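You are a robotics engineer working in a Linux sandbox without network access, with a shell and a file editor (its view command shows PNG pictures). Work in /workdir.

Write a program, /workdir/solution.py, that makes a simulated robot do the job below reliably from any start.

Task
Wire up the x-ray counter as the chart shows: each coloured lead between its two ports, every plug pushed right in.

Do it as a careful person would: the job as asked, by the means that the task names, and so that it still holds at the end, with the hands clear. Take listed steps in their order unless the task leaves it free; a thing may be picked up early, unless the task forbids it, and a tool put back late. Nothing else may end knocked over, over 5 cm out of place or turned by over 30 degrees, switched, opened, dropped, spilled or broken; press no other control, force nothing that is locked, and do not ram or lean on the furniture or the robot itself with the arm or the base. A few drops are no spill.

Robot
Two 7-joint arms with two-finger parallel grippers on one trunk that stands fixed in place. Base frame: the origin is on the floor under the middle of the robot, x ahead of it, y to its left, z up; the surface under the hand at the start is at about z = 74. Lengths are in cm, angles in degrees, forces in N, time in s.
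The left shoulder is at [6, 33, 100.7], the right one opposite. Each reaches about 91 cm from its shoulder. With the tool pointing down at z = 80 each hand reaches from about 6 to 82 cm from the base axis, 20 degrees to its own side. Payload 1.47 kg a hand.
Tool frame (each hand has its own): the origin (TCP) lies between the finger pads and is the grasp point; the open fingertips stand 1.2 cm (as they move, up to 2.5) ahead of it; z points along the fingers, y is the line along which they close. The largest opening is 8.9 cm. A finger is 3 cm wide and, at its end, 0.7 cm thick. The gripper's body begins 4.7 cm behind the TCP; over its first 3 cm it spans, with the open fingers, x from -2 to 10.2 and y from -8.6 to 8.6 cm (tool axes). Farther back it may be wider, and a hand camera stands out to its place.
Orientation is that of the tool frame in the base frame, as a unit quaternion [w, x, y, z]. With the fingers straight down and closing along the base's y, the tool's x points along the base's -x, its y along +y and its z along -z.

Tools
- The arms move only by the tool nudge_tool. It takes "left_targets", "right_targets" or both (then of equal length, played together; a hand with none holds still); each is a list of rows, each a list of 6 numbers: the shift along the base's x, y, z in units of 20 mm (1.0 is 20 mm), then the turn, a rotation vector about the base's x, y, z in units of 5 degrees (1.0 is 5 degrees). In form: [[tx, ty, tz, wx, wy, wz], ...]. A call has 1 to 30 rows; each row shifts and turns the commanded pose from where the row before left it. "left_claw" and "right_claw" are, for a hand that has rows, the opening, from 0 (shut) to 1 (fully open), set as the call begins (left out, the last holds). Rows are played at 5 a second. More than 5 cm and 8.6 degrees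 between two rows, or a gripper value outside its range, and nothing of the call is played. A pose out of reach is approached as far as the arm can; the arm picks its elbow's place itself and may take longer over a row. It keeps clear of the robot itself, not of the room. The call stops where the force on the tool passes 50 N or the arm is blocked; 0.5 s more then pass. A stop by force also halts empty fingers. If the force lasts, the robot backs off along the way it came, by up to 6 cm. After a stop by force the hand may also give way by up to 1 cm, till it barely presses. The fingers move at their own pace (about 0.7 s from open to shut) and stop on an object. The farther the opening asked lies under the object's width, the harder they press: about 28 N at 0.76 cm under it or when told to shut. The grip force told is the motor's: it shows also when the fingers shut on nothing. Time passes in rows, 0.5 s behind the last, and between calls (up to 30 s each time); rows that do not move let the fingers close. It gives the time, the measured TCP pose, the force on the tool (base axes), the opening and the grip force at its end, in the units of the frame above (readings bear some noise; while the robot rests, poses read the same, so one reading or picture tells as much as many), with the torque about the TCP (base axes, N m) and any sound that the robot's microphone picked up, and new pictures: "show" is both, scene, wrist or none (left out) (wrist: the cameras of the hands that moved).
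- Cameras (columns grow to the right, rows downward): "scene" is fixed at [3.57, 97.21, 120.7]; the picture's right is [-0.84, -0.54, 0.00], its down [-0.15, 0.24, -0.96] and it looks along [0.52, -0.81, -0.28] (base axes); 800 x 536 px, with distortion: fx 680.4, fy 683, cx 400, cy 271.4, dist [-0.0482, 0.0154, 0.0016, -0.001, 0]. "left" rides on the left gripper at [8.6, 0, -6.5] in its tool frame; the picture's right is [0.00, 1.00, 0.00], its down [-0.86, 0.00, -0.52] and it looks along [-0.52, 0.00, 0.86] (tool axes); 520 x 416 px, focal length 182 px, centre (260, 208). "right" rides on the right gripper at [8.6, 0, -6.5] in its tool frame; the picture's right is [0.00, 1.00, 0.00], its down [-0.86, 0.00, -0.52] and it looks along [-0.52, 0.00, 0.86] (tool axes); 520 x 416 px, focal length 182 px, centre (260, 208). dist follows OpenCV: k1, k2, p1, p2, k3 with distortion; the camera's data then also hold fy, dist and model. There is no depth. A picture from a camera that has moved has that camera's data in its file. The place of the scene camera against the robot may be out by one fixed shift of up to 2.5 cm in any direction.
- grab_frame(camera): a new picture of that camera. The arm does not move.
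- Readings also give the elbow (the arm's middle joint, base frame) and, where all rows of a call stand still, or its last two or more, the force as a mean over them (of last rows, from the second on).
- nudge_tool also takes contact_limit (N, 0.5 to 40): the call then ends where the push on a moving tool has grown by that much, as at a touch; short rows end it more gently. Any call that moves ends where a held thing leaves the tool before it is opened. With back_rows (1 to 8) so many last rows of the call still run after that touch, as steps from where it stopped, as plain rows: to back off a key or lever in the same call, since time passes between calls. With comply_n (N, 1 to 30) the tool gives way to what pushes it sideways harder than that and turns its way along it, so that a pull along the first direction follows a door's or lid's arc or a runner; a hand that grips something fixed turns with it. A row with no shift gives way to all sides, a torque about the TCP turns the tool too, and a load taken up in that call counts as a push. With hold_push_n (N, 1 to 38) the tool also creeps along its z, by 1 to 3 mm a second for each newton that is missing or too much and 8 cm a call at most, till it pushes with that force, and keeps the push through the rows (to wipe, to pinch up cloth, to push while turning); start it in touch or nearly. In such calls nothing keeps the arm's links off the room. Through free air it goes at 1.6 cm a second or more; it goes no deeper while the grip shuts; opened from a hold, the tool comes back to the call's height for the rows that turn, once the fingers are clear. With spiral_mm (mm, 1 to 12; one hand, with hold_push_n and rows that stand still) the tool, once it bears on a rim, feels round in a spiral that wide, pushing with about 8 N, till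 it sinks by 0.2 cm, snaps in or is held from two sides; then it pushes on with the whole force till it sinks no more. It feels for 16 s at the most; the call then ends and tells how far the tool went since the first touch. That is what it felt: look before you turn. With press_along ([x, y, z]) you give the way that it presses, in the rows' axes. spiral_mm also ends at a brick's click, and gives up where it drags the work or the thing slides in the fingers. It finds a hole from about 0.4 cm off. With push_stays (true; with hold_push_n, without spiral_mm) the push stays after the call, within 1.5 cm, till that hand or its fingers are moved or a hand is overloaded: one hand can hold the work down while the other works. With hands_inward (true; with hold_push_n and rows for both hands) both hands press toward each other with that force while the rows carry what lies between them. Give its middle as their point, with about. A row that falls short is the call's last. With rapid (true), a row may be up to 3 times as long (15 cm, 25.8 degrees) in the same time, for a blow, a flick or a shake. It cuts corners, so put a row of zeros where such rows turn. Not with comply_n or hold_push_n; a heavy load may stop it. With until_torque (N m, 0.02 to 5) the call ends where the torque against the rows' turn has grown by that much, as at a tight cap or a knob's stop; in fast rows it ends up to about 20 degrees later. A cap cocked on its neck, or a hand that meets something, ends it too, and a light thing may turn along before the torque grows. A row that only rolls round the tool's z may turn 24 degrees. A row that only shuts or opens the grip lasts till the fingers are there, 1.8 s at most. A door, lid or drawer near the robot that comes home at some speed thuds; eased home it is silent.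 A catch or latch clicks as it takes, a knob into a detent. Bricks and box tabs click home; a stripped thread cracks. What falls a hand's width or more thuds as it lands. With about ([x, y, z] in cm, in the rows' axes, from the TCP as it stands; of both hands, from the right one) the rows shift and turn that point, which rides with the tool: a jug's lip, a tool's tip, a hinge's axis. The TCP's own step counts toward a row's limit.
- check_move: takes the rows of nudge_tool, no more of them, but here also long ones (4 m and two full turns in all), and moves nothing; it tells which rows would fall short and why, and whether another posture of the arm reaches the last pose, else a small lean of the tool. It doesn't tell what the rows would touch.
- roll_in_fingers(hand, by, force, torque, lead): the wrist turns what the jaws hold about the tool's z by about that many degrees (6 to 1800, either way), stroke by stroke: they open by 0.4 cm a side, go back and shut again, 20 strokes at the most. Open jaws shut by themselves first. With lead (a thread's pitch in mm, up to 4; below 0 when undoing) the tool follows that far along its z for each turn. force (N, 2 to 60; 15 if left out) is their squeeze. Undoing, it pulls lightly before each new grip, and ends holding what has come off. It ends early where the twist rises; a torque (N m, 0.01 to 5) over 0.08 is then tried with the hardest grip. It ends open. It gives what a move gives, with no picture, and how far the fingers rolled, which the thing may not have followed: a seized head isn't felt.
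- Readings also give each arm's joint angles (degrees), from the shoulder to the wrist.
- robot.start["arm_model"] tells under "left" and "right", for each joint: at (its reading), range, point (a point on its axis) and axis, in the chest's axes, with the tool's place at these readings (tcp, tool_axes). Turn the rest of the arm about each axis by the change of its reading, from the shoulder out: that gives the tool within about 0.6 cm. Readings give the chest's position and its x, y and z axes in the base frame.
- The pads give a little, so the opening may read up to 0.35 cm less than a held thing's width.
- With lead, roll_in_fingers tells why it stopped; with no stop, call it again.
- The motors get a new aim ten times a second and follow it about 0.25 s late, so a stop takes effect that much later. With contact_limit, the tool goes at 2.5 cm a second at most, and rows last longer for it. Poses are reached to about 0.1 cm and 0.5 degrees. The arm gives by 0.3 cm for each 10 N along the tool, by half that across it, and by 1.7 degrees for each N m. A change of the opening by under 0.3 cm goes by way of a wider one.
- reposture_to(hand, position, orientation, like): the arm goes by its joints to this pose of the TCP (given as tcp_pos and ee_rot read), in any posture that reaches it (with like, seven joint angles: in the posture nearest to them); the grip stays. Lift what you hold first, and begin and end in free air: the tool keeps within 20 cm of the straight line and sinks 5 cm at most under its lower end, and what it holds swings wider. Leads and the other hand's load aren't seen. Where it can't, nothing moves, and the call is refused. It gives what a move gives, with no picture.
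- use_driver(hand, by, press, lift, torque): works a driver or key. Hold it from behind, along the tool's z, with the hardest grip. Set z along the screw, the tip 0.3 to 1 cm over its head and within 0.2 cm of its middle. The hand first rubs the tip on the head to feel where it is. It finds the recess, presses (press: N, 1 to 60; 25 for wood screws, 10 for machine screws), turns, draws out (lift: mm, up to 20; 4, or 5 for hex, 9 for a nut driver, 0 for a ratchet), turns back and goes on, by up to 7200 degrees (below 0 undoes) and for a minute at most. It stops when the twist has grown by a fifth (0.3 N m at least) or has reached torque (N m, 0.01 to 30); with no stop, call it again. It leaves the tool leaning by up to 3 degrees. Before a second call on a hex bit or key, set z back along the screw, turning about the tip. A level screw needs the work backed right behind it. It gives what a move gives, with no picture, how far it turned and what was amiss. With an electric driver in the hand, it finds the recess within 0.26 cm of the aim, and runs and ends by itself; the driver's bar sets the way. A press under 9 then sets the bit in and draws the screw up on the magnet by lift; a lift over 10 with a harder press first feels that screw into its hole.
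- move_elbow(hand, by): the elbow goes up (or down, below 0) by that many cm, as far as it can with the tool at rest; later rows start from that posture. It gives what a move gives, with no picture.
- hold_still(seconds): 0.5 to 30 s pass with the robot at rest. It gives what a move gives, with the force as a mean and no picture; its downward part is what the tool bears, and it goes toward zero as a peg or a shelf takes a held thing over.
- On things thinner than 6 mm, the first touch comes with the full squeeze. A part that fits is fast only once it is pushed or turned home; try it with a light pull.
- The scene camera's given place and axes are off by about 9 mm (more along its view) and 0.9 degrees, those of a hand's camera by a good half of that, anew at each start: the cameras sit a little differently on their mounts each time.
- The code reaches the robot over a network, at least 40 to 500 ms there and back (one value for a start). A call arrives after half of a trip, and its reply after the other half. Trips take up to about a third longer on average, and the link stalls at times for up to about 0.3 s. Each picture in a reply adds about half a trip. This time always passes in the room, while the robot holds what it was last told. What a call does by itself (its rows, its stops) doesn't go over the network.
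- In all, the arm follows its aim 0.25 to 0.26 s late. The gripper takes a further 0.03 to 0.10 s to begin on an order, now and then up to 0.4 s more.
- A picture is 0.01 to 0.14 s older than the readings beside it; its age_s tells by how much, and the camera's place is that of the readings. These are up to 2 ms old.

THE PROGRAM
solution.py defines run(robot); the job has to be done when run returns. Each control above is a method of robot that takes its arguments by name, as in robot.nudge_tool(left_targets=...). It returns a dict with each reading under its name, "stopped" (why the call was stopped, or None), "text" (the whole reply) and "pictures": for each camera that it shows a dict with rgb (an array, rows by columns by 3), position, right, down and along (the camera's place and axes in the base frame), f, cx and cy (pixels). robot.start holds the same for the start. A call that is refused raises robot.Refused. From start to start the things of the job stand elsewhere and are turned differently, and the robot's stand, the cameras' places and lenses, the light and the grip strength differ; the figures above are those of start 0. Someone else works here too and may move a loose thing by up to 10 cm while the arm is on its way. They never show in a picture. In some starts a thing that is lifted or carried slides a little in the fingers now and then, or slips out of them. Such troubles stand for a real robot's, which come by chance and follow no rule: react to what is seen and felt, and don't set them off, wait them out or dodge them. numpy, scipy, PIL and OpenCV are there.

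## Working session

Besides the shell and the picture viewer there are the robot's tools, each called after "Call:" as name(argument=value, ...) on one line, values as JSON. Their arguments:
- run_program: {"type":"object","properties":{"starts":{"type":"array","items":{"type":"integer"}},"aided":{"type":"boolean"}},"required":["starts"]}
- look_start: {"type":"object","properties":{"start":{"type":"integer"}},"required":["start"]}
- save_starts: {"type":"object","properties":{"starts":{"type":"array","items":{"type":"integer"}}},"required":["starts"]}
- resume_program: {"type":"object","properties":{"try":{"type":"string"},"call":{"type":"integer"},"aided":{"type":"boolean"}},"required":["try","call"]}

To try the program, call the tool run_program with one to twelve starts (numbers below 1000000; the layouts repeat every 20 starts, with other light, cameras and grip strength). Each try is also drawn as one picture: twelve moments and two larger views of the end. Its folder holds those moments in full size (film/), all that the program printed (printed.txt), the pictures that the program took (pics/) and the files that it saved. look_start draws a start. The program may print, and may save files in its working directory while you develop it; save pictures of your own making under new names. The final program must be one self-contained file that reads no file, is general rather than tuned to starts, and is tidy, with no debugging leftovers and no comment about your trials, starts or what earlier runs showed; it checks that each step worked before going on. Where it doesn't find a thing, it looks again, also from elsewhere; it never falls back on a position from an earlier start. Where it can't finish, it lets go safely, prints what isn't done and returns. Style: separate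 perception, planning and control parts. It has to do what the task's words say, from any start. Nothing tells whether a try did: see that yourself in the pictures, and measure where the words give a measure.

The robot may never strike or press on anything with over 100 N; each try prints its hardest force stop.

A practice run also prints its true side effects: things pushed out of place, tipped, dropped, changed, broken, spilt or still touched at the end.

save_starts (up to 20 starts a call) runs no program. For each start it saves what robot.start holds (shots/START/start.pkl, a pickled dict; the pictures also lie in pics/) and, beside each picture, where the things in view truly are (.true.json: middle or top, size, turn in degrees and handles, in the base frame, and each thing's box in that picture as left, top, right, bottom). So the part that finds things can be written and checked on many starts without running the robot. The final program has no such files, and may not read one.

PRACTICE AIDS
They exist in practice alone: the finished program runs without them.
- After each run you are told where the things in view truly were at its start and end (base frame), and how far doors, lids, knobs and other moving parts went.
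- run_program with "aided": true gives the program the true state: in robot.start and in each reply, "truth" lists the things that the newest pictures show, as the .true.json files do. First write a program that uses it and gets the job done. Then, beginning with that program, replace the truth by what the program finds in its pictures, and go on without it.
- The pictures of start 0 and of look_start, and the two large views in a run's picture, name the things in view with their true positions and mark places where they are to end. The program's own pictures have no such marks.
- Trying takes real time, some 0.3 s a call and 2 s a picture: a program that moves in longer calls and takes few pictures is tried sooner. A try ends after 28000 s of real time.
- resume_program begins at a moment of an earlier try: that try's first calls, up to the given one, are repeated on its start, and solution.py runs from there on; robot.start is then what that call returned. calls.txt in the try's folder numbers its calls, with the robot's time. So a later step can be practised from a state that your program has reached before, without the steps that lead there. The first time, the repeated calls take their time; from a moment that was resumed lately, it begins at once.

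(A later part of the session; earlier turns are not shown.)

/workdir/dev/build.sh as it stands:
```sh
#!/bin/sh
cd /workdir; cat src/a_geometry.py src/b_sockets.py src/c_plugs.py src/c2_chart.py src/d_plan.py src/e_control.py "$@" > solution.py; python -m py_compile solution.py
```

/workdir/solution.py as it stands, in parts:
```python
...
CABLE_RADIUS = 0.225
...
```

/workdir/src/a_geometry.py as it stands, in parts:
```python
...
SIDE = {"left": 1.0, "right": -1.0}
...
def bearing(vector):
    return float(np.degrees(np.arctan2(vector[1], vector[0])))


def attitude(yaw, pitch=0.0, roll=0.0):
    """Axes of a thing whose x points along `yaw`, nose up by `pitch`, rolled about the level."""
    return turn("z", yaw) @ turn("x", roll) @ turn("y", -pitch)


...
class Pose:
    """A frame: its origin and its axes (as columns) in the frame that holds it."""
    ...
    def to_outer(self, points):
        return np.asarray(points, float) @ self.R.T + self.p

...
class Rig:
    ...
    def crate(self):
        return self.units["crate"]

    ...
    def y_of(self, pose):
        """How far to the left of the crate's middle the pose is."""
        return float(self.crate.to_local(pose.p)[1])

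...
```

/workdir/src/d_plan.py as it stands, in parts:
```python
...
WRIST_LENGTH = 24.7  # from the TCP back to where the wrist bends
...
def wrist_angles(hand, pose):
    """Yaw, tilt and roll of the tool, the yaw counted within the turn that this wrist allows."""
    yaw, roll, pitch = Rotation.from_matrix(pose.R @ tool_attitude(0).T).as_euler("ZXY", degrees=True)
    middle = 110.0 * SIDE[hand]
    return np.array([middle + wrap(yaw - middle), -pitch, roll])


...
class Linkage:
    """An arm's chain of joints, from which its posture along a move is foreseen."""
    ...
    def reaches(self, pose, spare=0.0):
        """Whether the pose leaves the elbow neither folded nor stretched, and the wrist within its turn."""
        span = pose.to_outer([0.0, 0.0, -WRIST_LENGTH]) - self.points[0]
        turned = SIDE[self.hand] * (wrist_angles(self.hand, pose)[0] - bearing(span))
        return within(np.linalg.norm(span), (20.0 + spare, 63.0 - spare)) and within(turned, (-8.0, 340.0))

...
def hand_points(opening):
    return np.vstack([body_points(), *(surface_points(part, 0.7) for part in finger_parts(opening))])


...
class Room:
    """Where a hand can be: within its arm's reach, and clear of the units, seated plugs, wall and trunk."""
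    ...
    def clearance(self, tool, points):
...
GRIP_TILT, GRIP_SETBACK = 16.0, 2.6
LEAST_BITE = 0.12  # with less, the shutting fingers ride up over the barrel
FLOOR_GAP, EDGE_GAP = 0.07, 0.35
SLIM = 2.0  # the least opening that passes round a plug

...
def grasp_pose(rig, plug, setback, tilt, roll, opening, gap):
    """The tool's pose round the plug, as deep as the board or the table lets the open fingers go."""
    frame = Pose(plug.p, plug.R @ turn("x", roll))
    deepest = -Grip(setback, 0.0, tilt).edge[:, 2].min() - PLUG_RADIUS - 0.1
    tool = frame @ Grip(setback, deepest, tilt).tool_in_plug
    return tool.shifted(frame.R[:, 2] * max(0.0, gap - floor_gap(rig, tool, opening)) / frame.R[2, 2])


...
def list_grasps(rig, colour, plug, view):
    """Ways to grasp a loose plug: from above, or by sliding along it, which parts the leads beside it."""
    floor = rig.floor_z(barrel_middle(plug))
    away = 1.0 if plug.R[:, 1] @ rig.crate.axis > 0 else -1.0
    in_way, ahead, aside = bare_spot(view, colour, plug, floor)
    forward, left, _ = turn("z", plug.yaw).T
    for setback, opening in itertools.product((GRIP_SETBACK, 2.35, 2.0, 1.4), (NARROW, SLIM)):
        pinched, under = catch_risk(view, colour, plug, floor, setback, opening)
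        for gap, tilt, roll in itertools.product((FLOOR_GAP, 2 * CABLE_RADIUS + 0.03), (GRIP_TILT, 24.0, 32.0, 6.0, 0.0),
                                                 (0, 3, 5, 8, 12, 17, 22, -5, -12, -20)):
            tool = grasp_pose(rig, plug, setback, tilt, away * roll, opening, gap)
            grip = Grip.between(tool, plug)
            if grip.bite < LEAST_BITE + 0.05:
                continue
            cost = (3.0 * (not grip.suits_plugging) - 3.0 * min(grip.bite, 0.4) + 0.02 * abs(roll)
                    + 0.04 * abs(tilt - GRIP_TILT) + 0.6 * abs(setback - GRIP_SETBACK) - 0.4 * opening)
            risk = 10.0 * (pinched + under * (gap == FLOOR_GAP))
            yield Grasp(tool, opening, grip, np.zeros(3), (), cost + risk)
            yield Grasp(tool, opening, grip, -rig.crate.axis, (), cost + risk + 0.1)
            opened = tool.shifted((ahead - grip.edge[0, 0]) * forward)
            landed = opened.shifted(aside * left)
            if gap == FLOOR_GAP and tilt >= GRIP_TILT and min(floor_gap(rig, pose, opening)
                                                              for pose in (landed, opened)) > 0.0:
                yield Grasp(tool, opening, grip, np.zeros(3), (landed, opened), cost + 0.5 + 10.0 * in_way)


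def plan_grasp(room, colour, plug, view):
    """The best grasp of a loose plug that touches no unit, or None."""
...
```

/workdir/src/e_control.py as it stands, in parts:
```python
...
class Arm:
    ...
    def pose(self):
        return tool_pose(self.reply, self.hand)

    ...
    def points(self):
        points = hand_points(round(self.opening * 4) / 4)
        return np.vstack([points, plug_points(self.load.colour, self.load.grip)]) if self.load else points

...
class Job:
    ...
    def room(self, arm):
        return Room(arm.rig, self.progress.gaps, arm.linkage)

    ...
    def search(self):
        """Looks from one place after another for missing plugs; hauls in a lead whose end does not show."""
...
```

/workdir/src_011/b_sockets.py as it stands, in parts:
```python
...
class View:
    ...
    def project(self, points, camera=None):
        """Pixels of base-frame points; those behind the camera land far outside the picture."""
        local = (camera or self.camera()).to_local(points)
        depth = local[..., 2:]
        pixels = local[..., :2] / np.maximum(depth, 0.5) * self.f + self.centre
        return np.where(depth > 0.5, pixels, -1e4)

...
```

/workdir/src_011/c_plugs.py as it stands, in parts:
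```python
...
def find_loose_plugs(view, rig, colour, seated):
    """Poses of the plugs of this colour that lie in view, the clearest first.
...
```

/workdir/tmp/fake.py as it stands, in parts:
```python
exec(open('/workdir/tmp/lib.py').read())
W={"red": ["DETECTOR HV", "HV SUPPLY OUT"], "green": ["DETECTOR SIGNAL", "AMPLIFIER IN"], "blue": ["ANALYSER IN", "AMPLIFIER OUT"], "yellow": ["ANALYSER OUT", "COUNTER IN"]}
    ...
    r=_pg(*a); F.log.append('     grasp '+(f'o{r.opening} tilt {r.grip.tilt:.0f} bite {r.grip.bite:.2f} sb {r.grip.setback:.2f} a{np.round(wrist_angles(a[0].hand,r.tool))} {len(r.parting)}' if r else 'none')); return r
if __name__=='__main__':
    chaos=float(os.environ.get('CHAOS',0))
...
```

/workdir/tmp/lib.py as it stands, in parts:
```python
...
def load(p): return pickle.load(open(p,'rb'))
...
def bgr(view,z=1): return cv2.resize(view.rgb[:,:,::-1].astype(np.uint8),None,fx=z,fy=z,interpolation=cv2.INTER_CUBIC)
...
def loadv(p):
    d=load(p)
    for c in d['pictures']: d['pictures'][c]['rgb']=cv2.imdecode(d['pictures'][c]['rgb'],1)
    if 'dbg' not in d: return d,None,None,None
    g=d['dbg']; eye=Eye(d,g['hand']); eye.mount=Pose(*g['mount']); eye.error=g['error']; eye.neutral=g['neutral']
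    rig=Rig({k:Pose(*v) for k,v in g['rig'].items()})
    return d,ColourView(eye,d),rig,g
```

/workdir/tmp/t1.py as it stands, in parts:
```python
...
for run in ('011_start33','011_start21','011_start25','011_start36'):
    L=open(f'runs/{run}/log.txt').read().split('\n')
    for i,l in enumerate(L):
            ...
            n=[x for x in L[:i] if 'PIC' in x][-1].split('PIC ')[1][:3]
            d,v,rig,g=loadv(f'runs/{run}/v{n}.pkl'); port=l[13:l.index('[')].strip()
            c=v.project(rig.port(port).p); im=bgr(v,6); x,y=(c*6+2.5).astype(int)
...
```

```bash
cd /workdir && sed -i 's/+ 0.04 \* abs(tilt - GRIP_TILT) + 0.6 \* abs(setback - GRIP_SETBACK)/+ 0.04 * abs(tilt - GRIP_TILT) + 1.2 * abs(setback - GRIP_SETBACK)/' src/d_plan.py && cat > tmp/t_grasps.py <<'E'
exec(open('/workdir/tmp/lib.py').read())
import re
from multiprocessing import Pool
def cases(run):
    L=open(f'runs/{run}/log.txt').read().split('\n'); idx=[i for i,l in enumerate(L) if l.startswith('=====')]+[len(L)]
    for a,b in zip(idx,idx[1:]):
        if re.match('===== (connect|drag)',L[a]):
            fits=[x for x in L[a:b] if x.startswith('# fit_plug')]; pics=[x.split('PIC ')[1][:3] for x in L[a:b] if 'PIC ' in x]
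            if fits: yield run,L[a][6:],pics[0],fits[-1]
def do(c):
    run,head,n,fit=c
    d,v,rig,g=loadv(f'runs/{run}/v{n}.pkl'); m=re.search(r'fit_plug (\w+) .*\(([-\d.]+),([-\d.]+),([-\d.]+)\) y([-\d]+) p([-\d.]+)',fit); col=m.group(1); x,y,z,yaw,p=map(float,m.groups()[1:])
    plug=rig.crate@Pose(np.array([x,y,z]),attitude(yaw,p))
    S=load(f'shots/{int(run.split("start")[1])%20}/start.pkl'); room=Room(rig,g['seated'],Linkage(S,g['hand']))
    t=time.time(); G=plan_grasp(room,col,plug,v); t=time.time()-t
    txt=f'{run[-2:]}:{n} {col} ({x:.1f},{y:.1f},{z:.1f}) p{p:.0f} '+(f'o{G.opening} sb{G.grip.setback:.2f} t{G.grip.tilt:.0f} r{wrist_angles("left",G.tool)[2]:.0f} b{G.grip.bite:.2f} c{G.cost:.1f} {"PART" if G.parting else ""} {"" if G.grip.suits_plugging else "NS"}' if G else 'none')
    if G and G.cost<-1.9 and not G.parting: return txt,None,t
    Z=4; im=bgr(v,Z)
    def foot(pose,o,col):
        for s in (1,-1):
            P=pose.to_outer([[-1.55,s*o/2,2.5],[1.55,s*o/2,2.5],[1.55,s*(o/2+.7),2.5],[-1.55,s*(o/2+.7),2.5]]); cv2.polylines(im,[np.round((v.project(P)+.5)*Z).astype(np.int32)],True,col,1,cv2.LINE_AA)
    if G:
        foot(G.tool,G.opening,(255,255,255))
        if G.parting: foot(G.parting[0],0,(255,0,255))
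    cx,cy=((v.project(plug.p)+.5)*Z).astype(int); im=cv2.copyMakeBorder(im,400,400,400,400,0)
    im=np.ascontiguousarray(im[cy+400-220:cy+400+280,cx+400-150:cx+400+150]); w=txt.split(' ')
    cv2.putText(im,' '.join(w[:4]),(3,14),0,.45,(255,255,255),1,cv2.LINE_AA); cv2.putText(im,' '.join(w[4:]),(3,30),0,.45,(255,255,255),1,cv2.LINE_AA)
    return txt,im,t
if __name__=='__main__':
    C=[c for r in sys.argv[1:] for c in cases(r.split('/')[-1])]
    with Pool(os.cpu_count()) as P: R=P.map(do,C)
    print(len(R),'mean time',np.mean([r[2] for r in R]),max(r[2] for r in R))
    R=[r for r in R if r[1] is not None]; R.sort(key=lambda r:r[0].split(' ')[1]); pickle.dump(R,open('tmp/gr.pkl','wb'))
    for r in R: print(r[0])
E
nproc; time python tmp/t_grasps.py runs/011_start* | awk '{printf "%-82s%s", $0, (NR%2?"":"\n")}'
```

```text
2
205 mean time 0.9569550549111715 4.241661071777344                                20:042 blue (-6.1,22.8,0.7) p0 o2.0 sb2.35 t16 r-3 b0.36 c-1.5                    
20:073 blue (-6.5,-8.4,0.7) p0 o2.0 sb2.60 t16 r3 b0.28 c-1.5                     21:042 blue (-6.1,22.8,0.7) p0 o2.0 sb2.35 t16 r-3 b0.36 c-1.5                    
21:141 blue (-8.4,24.7,0.7) p0 o2.5 sb2.60 t16 r0 b0.37 c-1.5 PART                22:043 blue (-6.1,22.8,0.7) p0 o2.0 sb2.35 t16 r-3 b0.36 c-1.5                    
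22:076 blue (-6.3,-8.3,0.7) p0 o2.0 sb2.60 t16 r3 b0.28 c-1.5                     24:042 blue (-6.1,22.8,0.7) p0 o2.0 sb2.35 t16 r-3 b0.36 c-1.5                    
24:074 blue (-6.6,-8.8,0.7) p0 o2.5 sb2.60 t16 r5 b0.20 c-1.4                     25:043 blue (-6.1,22.8,0.7) p0 o2.0 sb2.35 t16 r-3 b0.36 c-1.5                    
25:075 blue (-6.0,-8.7,0.7) p0 o2.0 sb2.35 t16 r5 b0.30 c-1.2                     25:173 blue (-8.4,24.3,0.6) p-3 o2.5 sb2.60 t16 r0 b0.47 c-1.6 PART               
25:186 blue (-7.4,24.2,0.6) p-3 o2.0 sb2.60 t16 r0 b0.47 c-1.9                    26:043 blue (-6.1,22.8,0.7) p0 o2.0 sb2.35 t16 r-3 b0.36 c-1.5                    
26:111 blue (-7.1,-8.4,0.7) p0 o2.0 sb2.60 t16 r0 b0.37 c-1.8                     27:043 blue (-6.1,22.7,0.7) p0 o2.0 sb2.35 t16 r-3 b0.36 c-1.5                    
27:074 blue (-6.3,-8.4,0.7) p0 o2.0 sb2.35 t16 r5 b0.30 c-1.2                     29:043 blue (-6.0,22.8,0.7) p0 o2.0 sb2.35 t16 r-3 b0.36 c-1.5                    
29:074 blue (-6.8,-8.5,0.7) p0 o2.5 sb2.60 t16 r3 b0.27 c-1.7                     29:143 blue (-9.3,25.1,0.7) p0 o2.5 sb2.60 t16 r0 b0.37 c-1.5 PART                
31:042 blue (-6.1,22.8,0.7) p0 o2.0 sb2.35 t16 r-3 b0.36 c-1.5                    31:074 blue (-5.0,-8.5,0.7) p0 o2.0 sb1.40 t0 r12 b0.28 c3.7  NS                  
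31:085 blue (-5.4,-9.9,0.7) p0 o2.0 sb2.60 t-0 r8 b0.40 c1.8  NS                  31:180 blue (-7.7,24.5,0.7) p0 o2.5 sb2.60 t16 r0 b0.37 c-1.5 PART                
33:043 blue (-6.0,22.8,0.7) p0 o2.0 sb2.35 t16 r-3 b0.36 c-1.5                    33:074 blue (-6.2,-8.6,0.7) p0 o2.0 sb2.60 t6 r5 b0.34 c1.8  NS                   
33:178 blue (-7.2,24.8,0.7) p0 o2.0 sb2.35 t16 r0 b0.44 c-1.6                     36:043 blue (-6.1,22.8,0.7) p0 o2.0 sb2.35 t16 r-3 b0.36 c-1.5                    
36:074 blue (-6.3,-8.6,0.7) p0 o2.0 sb2.35 t16 r5 b0.30 c-1.2                     38:043 blue (-6.1,22.7,0.7) p0 o2.0 sb2.60 t16 r-5 b0.23 c-1.4                    
25:029 green (-17.1,40.3,0.7) p2 o2.5 sb2.60 t16 r0 b0.23 c-1.7                   25:285 green (-17.2,50.4,-0.2) p-5 o2.5 sb2.60 t16 r0 b0.54 c-1.6 PART            
25:297 green (-17.1,50.4,-0.1) p-2 o2.5 sb2.60 t16 r0 b0.51 c-1.6 PART            25:309 green (-17.2,50.4,-0.1) p-3 o2.5 sb2.60 t16 r0 b0.54 c-1.6 PART            
25:331 green (-17.2,50.4,-0.1) p-4 o2.5 sb2.60 t16 r0 b0.54 c-1.6 PART            25:401 green (-17.2,50.4,-0.1) p-2 o2.5 sb2.60 t16 r0 b0.51 c-1.6 PART            
25:413 green (-17.2,50.4,-0.1) p-4 o2.5 sb2.60 t16 r0 b0.54 c-1.6 PART            25:435 green (-17.1,50.4,-0.1) p-3 o2.5 sb2.60 t16 r0 b0.54 c-1.6 PART            
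25:448 green (-17.1,50.4,-0.1) p-3 o2.5 sb2.60 t16 r0 b0.53 c-1.6 PART            25:482 green (-17.2,50.4,-0.2) p-5 o2.5 sb2.60 t16 r0 b0.54 c-1.6 PART            
26:057 green (-22.6,-9.3,-0.1) p0 none                                            26:068 green (-22.5,-9.4,-0.1) p0 none                                            
26:079 green (-22.5,-9.4,-0.1) p0 none                                            26:100 green (-22.4,-9.5,-0.1) p0 none                                            
26:239 green (-22.6,-8.8,-0.1) p0 none                                            26:250 green (-22.8,-8.8,-0.1) p0 none                                            
26:271 green (-23.2,-8.7,-0.1) p0 none                                            27:284 green (-15.7,49.2,-0.1) p-8 o2.5 sb2.35 t24 r12 b0.24 c-0.8                
27:297 green (-15.3,49.5,-0.1) p-7 o2.5 sb2.60 t24 r0 b0.58 c-1.9                 27:308 green (-15.1,49.6,-0.1) p-6 o2.5 sb2.60 t24 r0 b0.58 c-1.9                 
33:527 green (-15.0,27.9,0.7) p0 o2.5 sb2.60 t16 r0 b0.37 c-1.5 PART              22:181 red (-10.1,32.3,0.7) p0 none                                               
22:252 red (-19.9,10.2,0.7) p-6 o2.5 sb2.35 t16 r0 b0.38 c-0.2                    22:307 red (-13.7,7.9,0.7) p0 o2.5 sb2.60 t16 r0 b0.37 c5.6 PART                  
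25:250 red (-11.2,49.6,-0.2) p-5 o2.5 sb2.60 t24 r0 b0.58 c-1.9                   25:273 red (-12.6,49.5,-0.1) p-5 o2.5 sb2.35 t24 r0 b0.67 c-1.6                   
25:343 red (-14.8,48.9,-0.1) p-8 o2.5 sb2.00 t32 r0 b0.61 c2.2  NS                25:355 red (-14.8,48.8,-0.1) p-8 o2.5 sb2.60 t6 r0 b0.18 c1.9  NS                 
25:377 red (-14.8,48.8,-0.1) p-9 o2.5 sb2.60 t6 r0 b0.19 c1.8  NS                 25:389 red (-14.8,48.8,-0.2) p-10 o2.5 sb2.00 t32 r-0 b0.61 c2.2  NS              
25:460 red (-14.8,48.8,-0.1) p-9 o2.5 sb2.60 t6 r0 b0.19 c1.8  NS                 27:216 red (-12.0,11.4,0.7) p0 o2.5 sb2.60 t0 r0 b0.22 c2.0  NS                   
27:229 red (-16.6,11.4,0.7) p0 o2.5 sb2.60 t16 r0 b0.37 c-1.4 PART                27:242 red (-16.9,11.3,0.7) p0 o2.5 sb2.60 t16 r0 b0.37 c-1.4 PART                
27:267 red (-17.4,11.1,0.7) p0 o2.5 sb2.60 t16 r0 b0.37 c-1.4 PART                27:393 red (-7.5,7.1,0.7) p0 o2.0 sb2.60 t16 r0 b0.37 c0.2                        
29:162 red (-11.7,11.2,0.7) p0 o2.5 sb2.60 t6 r0 b0.48 c1.3  NS                   31:251 red (-11.4,49.3,-0.1) p-6 o2.5 sb2.35 t24 r0 b0.67 c-1.6                   
31:282 red (-12.6,49.2,-0.1) p-7 o2.5 sb2.35 t24 r12 b0.24 c-0.9                  31:295 red (-12.2,49.2,-0.1) p-8 o2.5 sb2.35 t24 r20 b0.22 c-0.6                  
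31:318 red (-13.1,49.1,-0.1) p-8 o2.5 sb2.35 t32 r0 b0.61 c1.7  NS                31:331 red (-13.0,49.0,-0.0) p-7 o2.5 sb2.35 t32 r0 b0.61 c1.7  NS                
31:344 red (-13.1,49.0,-0.1) p-7 o2.5 sb2.35 t32 r0 b0.61 c1.7  NS                33:017 red (-9.8,37.8,0.8) p3 o2.5 sb2.60 t16 r0 b0.27 c-1.8                      
38:181 red (-15.8,44.5,1.1) p7 o2.0 sb2.60 t16 r0 b0.38 c-1.5                     20:108 yellow (-13.2,20.2,0.7) p0 o2.5 sb2.60 t16 r0 b0.37 c-1.5 PART             
20:119 yellow (-13.2,20.2,0.7) p0 o2.5 sb2.60 t16 r0 b0.37 c-1.5 PART             20:132 yellow (-12.0,20.2,0.7) p0 o2.5 sb2.60 t16 r0 b0.37 c-1.5 PART             
21:109 yellow (-13.3,20.3,0.7) p0 o2.5 sb2.60 t16 r0 b0.37 c-1.5 PART             21:122 yellow (-11.7,20.0,0.7) p0 o2.5 sb2.60 t16 r0 b0.37 c-1.5 PART             
22:116 yellow (-13.2,20.6,0.7) p0 o2.5 sb2.60 t16 r0 b0.37 c-1.5 PART             22:129 yellow (-12.4,20.5,0.7) p0 o2.5 sb2.60 t16 r0 b0.37 c-1.5 PART             
22:140 yellow (-12.2,20.4,0.7) p0 o2.5 sb2.60 t16 r0 b0.37 c-1.5 PART             22:163 yellow (-11.8,21.9,0.7) p-7 o2.5 sb2.60 t16 r0 b0.54 c-1.6 PART            
24:109 yellow (-14.3,20.2,0.7) p0 o2.5 sb2.60 t16 r0 b0.37 c-1.5 PART             24:122 yellow (-13.1,20.1,0.7) p0 o2.5 sb2.60 t16 r0 b0.37 c-1.5 PART             
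25:128 yellow (-13.3,20.0,0.7) p0 o2.5 sb2.60 t16 r0 b0.37 c-1.5 PART             25:140 yellow (-13.1,19.9,0.7) p0 o2.5 sb2.60 t16 r0 b0.37 c-1.5 PART             
25:156 yellow (-12.7,20.2,0.7) p0 o2.0 sb2.60 t16 r0 b0.37 c-1.8                  27:127 yellow (-13.8,20.4,0.7) p0 o2.5 sb2.60 t16 r0 b0.37 c-1.5 PART             
29:111 yellow (-13.3,20.3,0.7) p0 o2.5 sb2.60 t16 r0 b0.37 c-1.5 PART             29:125 yellow (-17.3,20.1,0.7) p0 o2.5 sb2.60 t16 r0 b0.37 c-1.5 PART             
31:136 yellow (-13.7,20.6,0.7) p0 o2.5 sb2.60 t16 r0 b0.37 c-1.5 PART             31:149 yellow (-12.6,20.7,0.7) p0 o2.5 sb2.60 t16 r0 b0.37 c-1.5 PART             
31:162 yellow (-12.4,20.6,0.7) p2 o2.5 sb2.60 t16 r0 b0.27 c-1.2 PART             33:130 yellow (-13.3,20.2,0.7) p0 o2.5 sb2.60 t16 r0 b0.37 c-1.5 PART             
33:147 yellow (-11.4,20.8,0.7) p0 o2.5 sb2.60 t16 r0 b0.37 c-1.5 PART             36:129 yellow (-13.7,20.6,0.7) p0 o2.5 sb2.60 t16 r0 b0.37 c-1.5 PART             
38:114 yellow (-13.5,19.9,0.7) p0 o2.5 sb2.60 t16 r0 b0.37 c-1.5 PART             
real	1m46.856s
user	3m25.041s
sys	0m0.922s
```

```bash
cd /workdir && cat > tmp/t_gs.py <<'E'
import pickle,sys,numpy as np,cv2
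R={r[0].split(' ')[0]:r[1] for r in pickle.load(open('tmp/gr.pkl','rb'))}
ims=[R[k] for k in sys.argv[1:] if k in R]
while len(ims)%6: ims.append(ims[0]*0)
cv2.imwrite('tmp/a.png',np.vstack([np.hstack(ims[i:i+6]) for i in range(0,len(ims),6)]))
E
python tmp/t_gs.py 20:108 21:122 25:128 33:130 36:129 38:114 21:141 25:173 22:181 22:252 22:307 27:216 27:229 29:162 25:285 27:284 25:355 33:527
```

```text
(no output)
```

View /workdir/tmp/a.png

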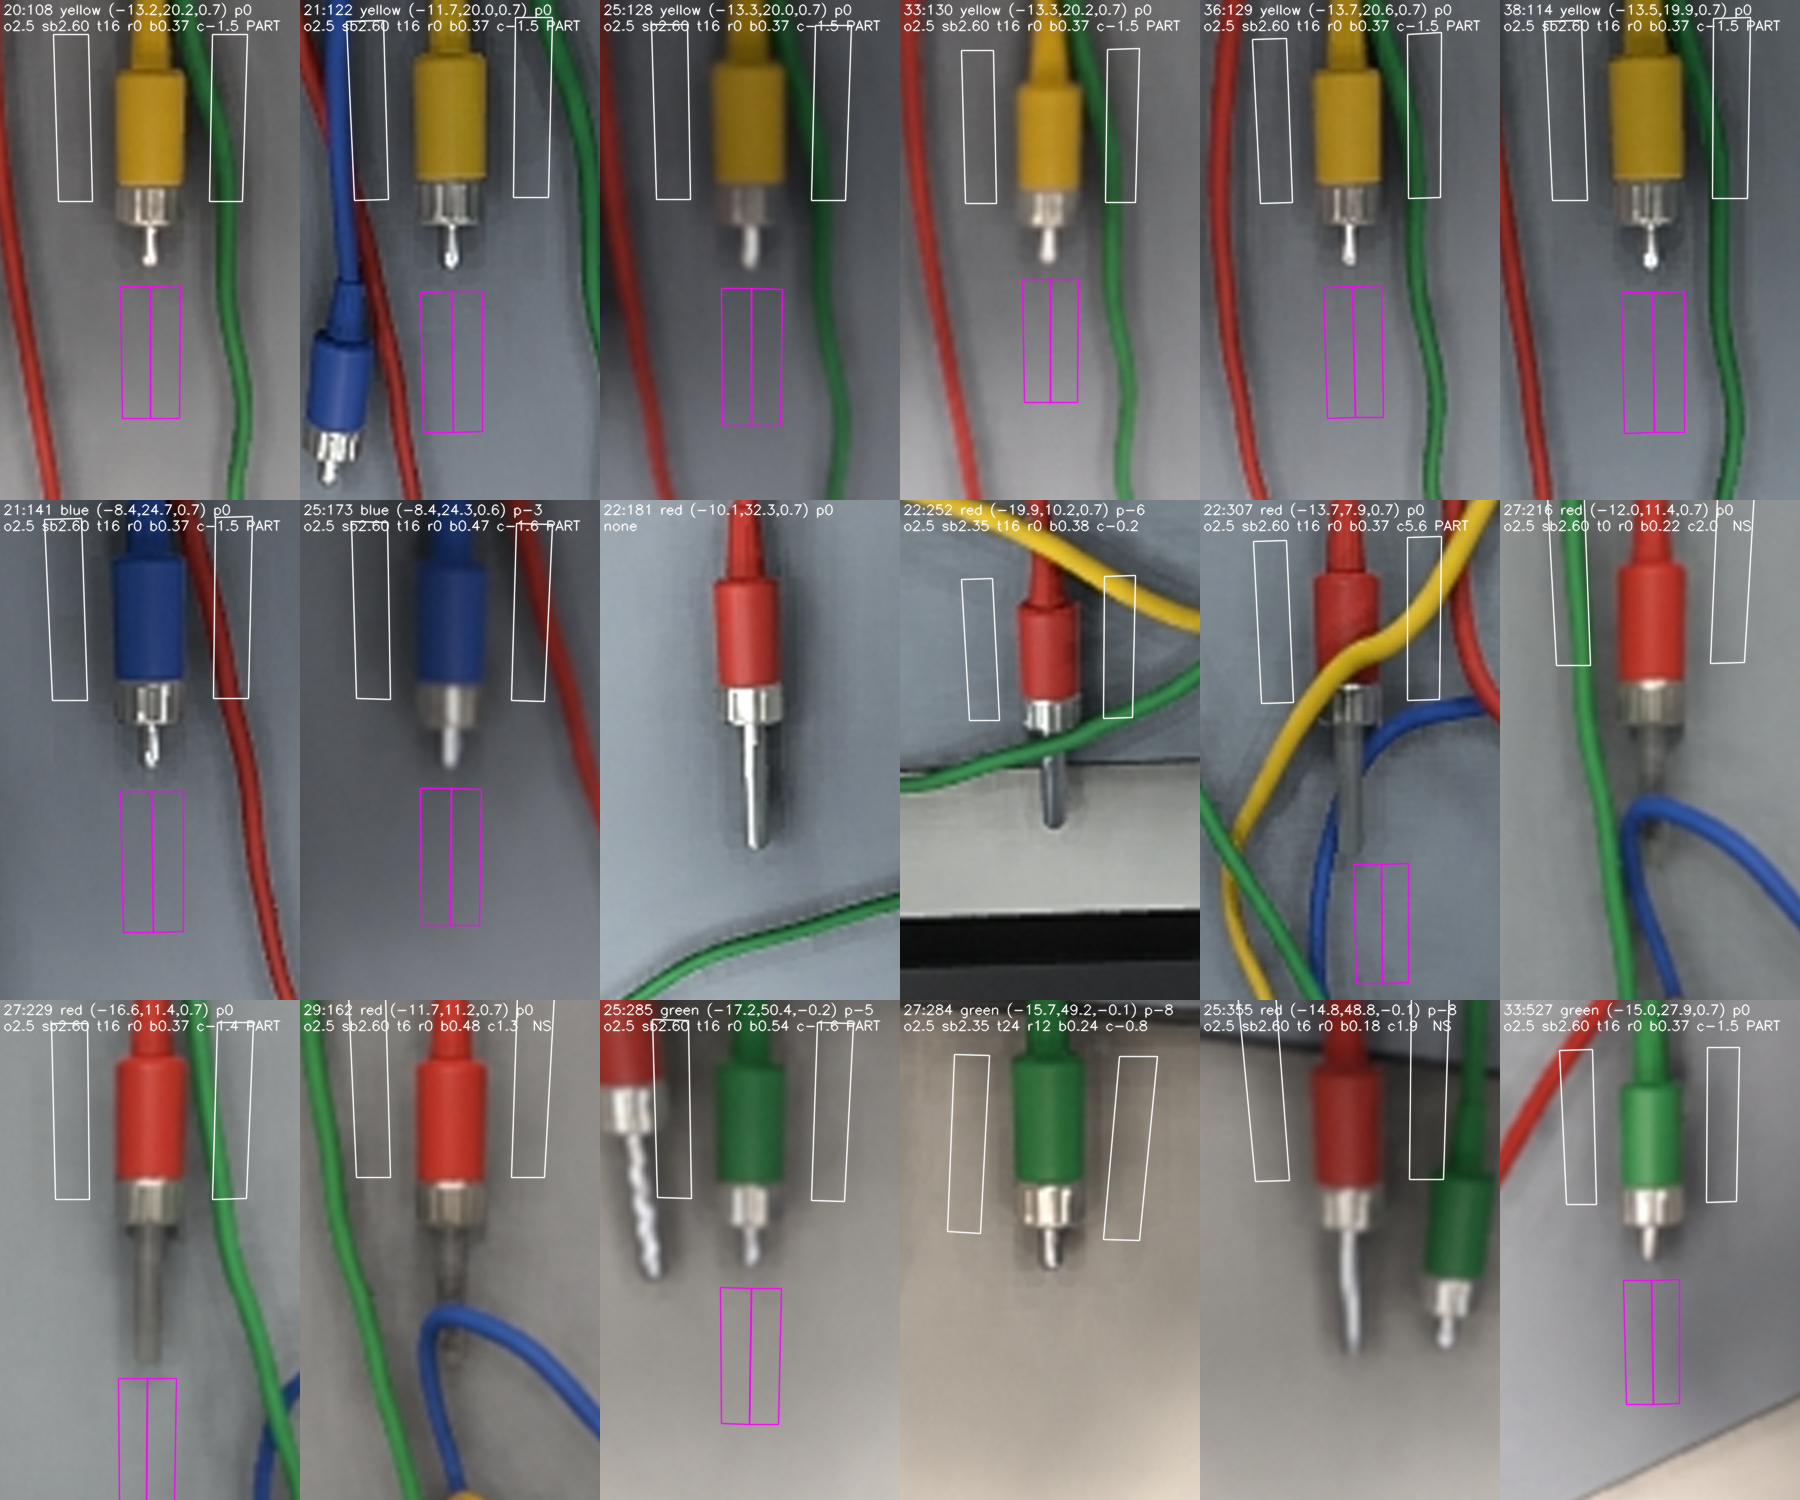

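```bash
cd /workdir && grep -A12 "PIC 181" runs/011_start22/log.txt | sed -E 's/ q\[[^]]*\]//' | cut -c1-150 | grep -E "fit_plug|plan_grasp|PIC"; grep -A12 "PIC 162" runs/011_start29/log.txt | sed -E 's/ q\[[^]]*\]//' | cut -c1-150 | grep -E "fit_plug|plan_grasp|PIC"; cat > tmp/t3.py <<'E'
exec(open('/workdir/tmp/lib.py').read())
for run,n,col,x,y,yaw in (('011_start22',181,'red',-10.1,32.3,None),('011_start29',162,'red',-11.7,11.2,None)):
    d,v,rig,g=loadv(f'runs/{run}/v{n}.pkl'); plug=min(find_loose_plugs(v,rig,col,[]),key=lambda p:abs(rig.y_of(p)-y))
    S=load(f'shots/{int(run.split("start")[1])%20}/start.pkl'); room=Room(rig,g['seated'],Linkage(S,g['hand']))
    print(g['hand'],plug.yaw,rig.crate.p)
    for t in (24,16,6,0):
        T=grasp_pose(rig,plug,2.6,t,0,2.5,.07); span=T.to_outer([0,0,-WRIST_LENGTH])-room.linkage.points[0]
        print(t,room.linkage.reaches(T),np.linalg.norm(span),SIDE[room.hand]*(wrist_angles(room.hand,T)[0]-bearing(span)),room.clearance(T,hand_points(2.5)))
E
python tmp/t3.py
```

```text
  181 t 540.1 l n25 p[-16.02  35.13  11.39] a[153.7   0.2  -0.1] F[-0.1  0.   0. ] w2.48 g0 ey31  PIC 181 
  182 t 543.5 l n 6 p[-12.31  43.42  11.43] a[154.6  -0.3   0.2] F[0.4 0.6 0.1] w2.48 g0 ey29  PIC 182 
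# fit_plug red flat=False (-10.07,32.30,0.74) y154 p1.1 [0.93 0.93] T[-0.04  0.01 -0.05] tilt 90
# fit_plug red flat=True (-10.07,32.29,0.70) y155 p0.0 [0.93 0.93] T[-0.04  0.02 -0.01] tilt 90
# plan_grasp open 2.5 sb 1.40 h 2.29 tilt -6.0 bite 0.36 roll -8 cost 2.31
  183 t 550.3 l n10 p[-9.21 30.82  5.87] a[154.8  -6.   -7.9] F[ 0.2 -0.1 -0.3] w2.48 g0 ey29  PIC 183 
# fit_plug red flat=False (-10.06,32.31,0.75) y154 p1.6 [0.93 0.93 0.93] T[-0.04  0.   -0.05] tilt 90
# fit_plug red flat=True (-10.06,32.31,0.70) y154 p0.0 [0.93 0.93 0.93] T[-0.05  0.   -0.01] tilt 90
# plan_grasp open 2.5 sb 1.40 h 2.29 tilt -6.0 bite 0.36 roll -8 cost 2.31
  162 t 513.4 r n12 p[-11.68   4.35  11.14] a[-88.7   0.1   0.2] F[ 0.3  0.4 -0.3] w2.45 g0 ey-26  PIC 162 
  163 t 516.4 r n 6 p[-20.42   4.21  11.27] a[-89.4  -0.3  -0.2] F[-0.3 -0.3 -0. ] w2.45 g0 ey-27  PIC 163 
# fit_plug red flat=False (-11.66,11.18,0.75) y-90 p1.0 [0.94 0.94] T[ 0.06 -0.02 -0.06] tilt 90
# fit_plug red flat=True (-11.65,11.19,0.70) y-90 p0.0 [0.94 0.94] T[ 0.06 -0.02 -0.02] tilt 90
# plan_grasp open 2.5 sb 2.60 h 2.02 tilt 6.0 bite 0.63 roll 0 cost 0.61
  164 t 520.9 r n 9 p[-13.26  13.67   5.71] a[-89.4   6.2  -0.1] F[0.4 0.2 0.2] w2.45 g0 ey-18  PIC 164 
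# fit_plug red flat=False (-11.66,11.19,0.72) y-90 p0.7 [0.94 0.94 0.94] T[ 0.07 -0.02 -0.03] tilt 90
# fit_plug red flat=True (-11.66,11.19,0.70) y-90 p0.0 [0.94 0.94 0.95] T[ 0.06 -0.03 -0.02] tilt 90
# plan_grasp open 2.5 sb 2.60 h 2.02 tilt 6.0 bite 0.63 roll 0 cost 0.61
left 154.63848761877546 [44.46 -6.99 74.81]
24 True 41.92283589618847 172.87153077660165 -2.4350875007667874
16 True 38.71839065183018 172.27675876724985 -2.303906009975775
6 True 34.55625549947862 171.33419403980528 -2.253211230896799
0 True 32.00798355011263 170.6371605292148 -1.3300000000000072
right -89.09409549253864 [53.97  2.32 74.82]
24 False 69.04710663156594 147.72635453247938 4.74943572981701
16 False 66.33500904277028 146.23264883273973 4.642051264668268
6 True 62.876539219710175 144.09101501661786 4.717239127464724
0 True 60.804454002021124 142.66362974712771 4.812200920128575
```

```bash
cd /workdir && python - <<'E'
def sub(path, old, new):
    s=open(path).read(); assert s.count(old)==1,(path,old[:50],s.count(old)); open(path,'w').write(s.replace(old,new))
D='src/d_plan.py'
sub(D,'''        for gap, tilt, roll in itertools.product((FLOOR_GAP, 2 * CABLE_RADIUS + 0.03), (GRIP_TILT, 24.0, 32.0, 6.0, 0.0),
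                                                 (0, 3, 5, 8, 12, 17, 22, -5, -12, -20)):
''','''        for gap, tilt, roll in itertools.product((FLOOR_GAP, OVER_CABLE), GRASP_TILTS, GRASP_ROLLS):
''')
sub(D,'''FLOOR_GAP, EDGE_GAP = 0.07, 0.35
''','''GRASP_TILTS = (GRIP_TILT, 24.0, 32.0, 6.0, 0.0, -8.0)
GRASP_ROLLS = (0, 3, 5, 8, 12, 17, 22, -5, -12, -20)  # above 0: leaning away from the panels
FLOOR_GAP, OVER_CABLE, EDGE_GAP = 0.07, 0.48, 0.35
''')
E
dev/build.sh dev/tail.py && cp solution.py tmp/sol012.py && CHAOS=1 python tmp/fake.py 3 2>&1 | cut -c1-150
```

```text
== 3 [48.9 -7.  74.8] 0.0
Trying again: the red plug is not where it was.
Done: all four leads are right in their ports.
  sim 509 cpu 56 swings 3 near 20
   l min [ -19  -45  -54  104  -74   13 -161   21  124   20   -5] max [ 81  21  25 168  12  75 -40  49 130  49   0] at 74
   r min [ -33  -51  -31   99  -45   15 -159   20  122   17   -5] max [ 60  36  53 174  19  74 -18  43 130  51   0] at 405
```

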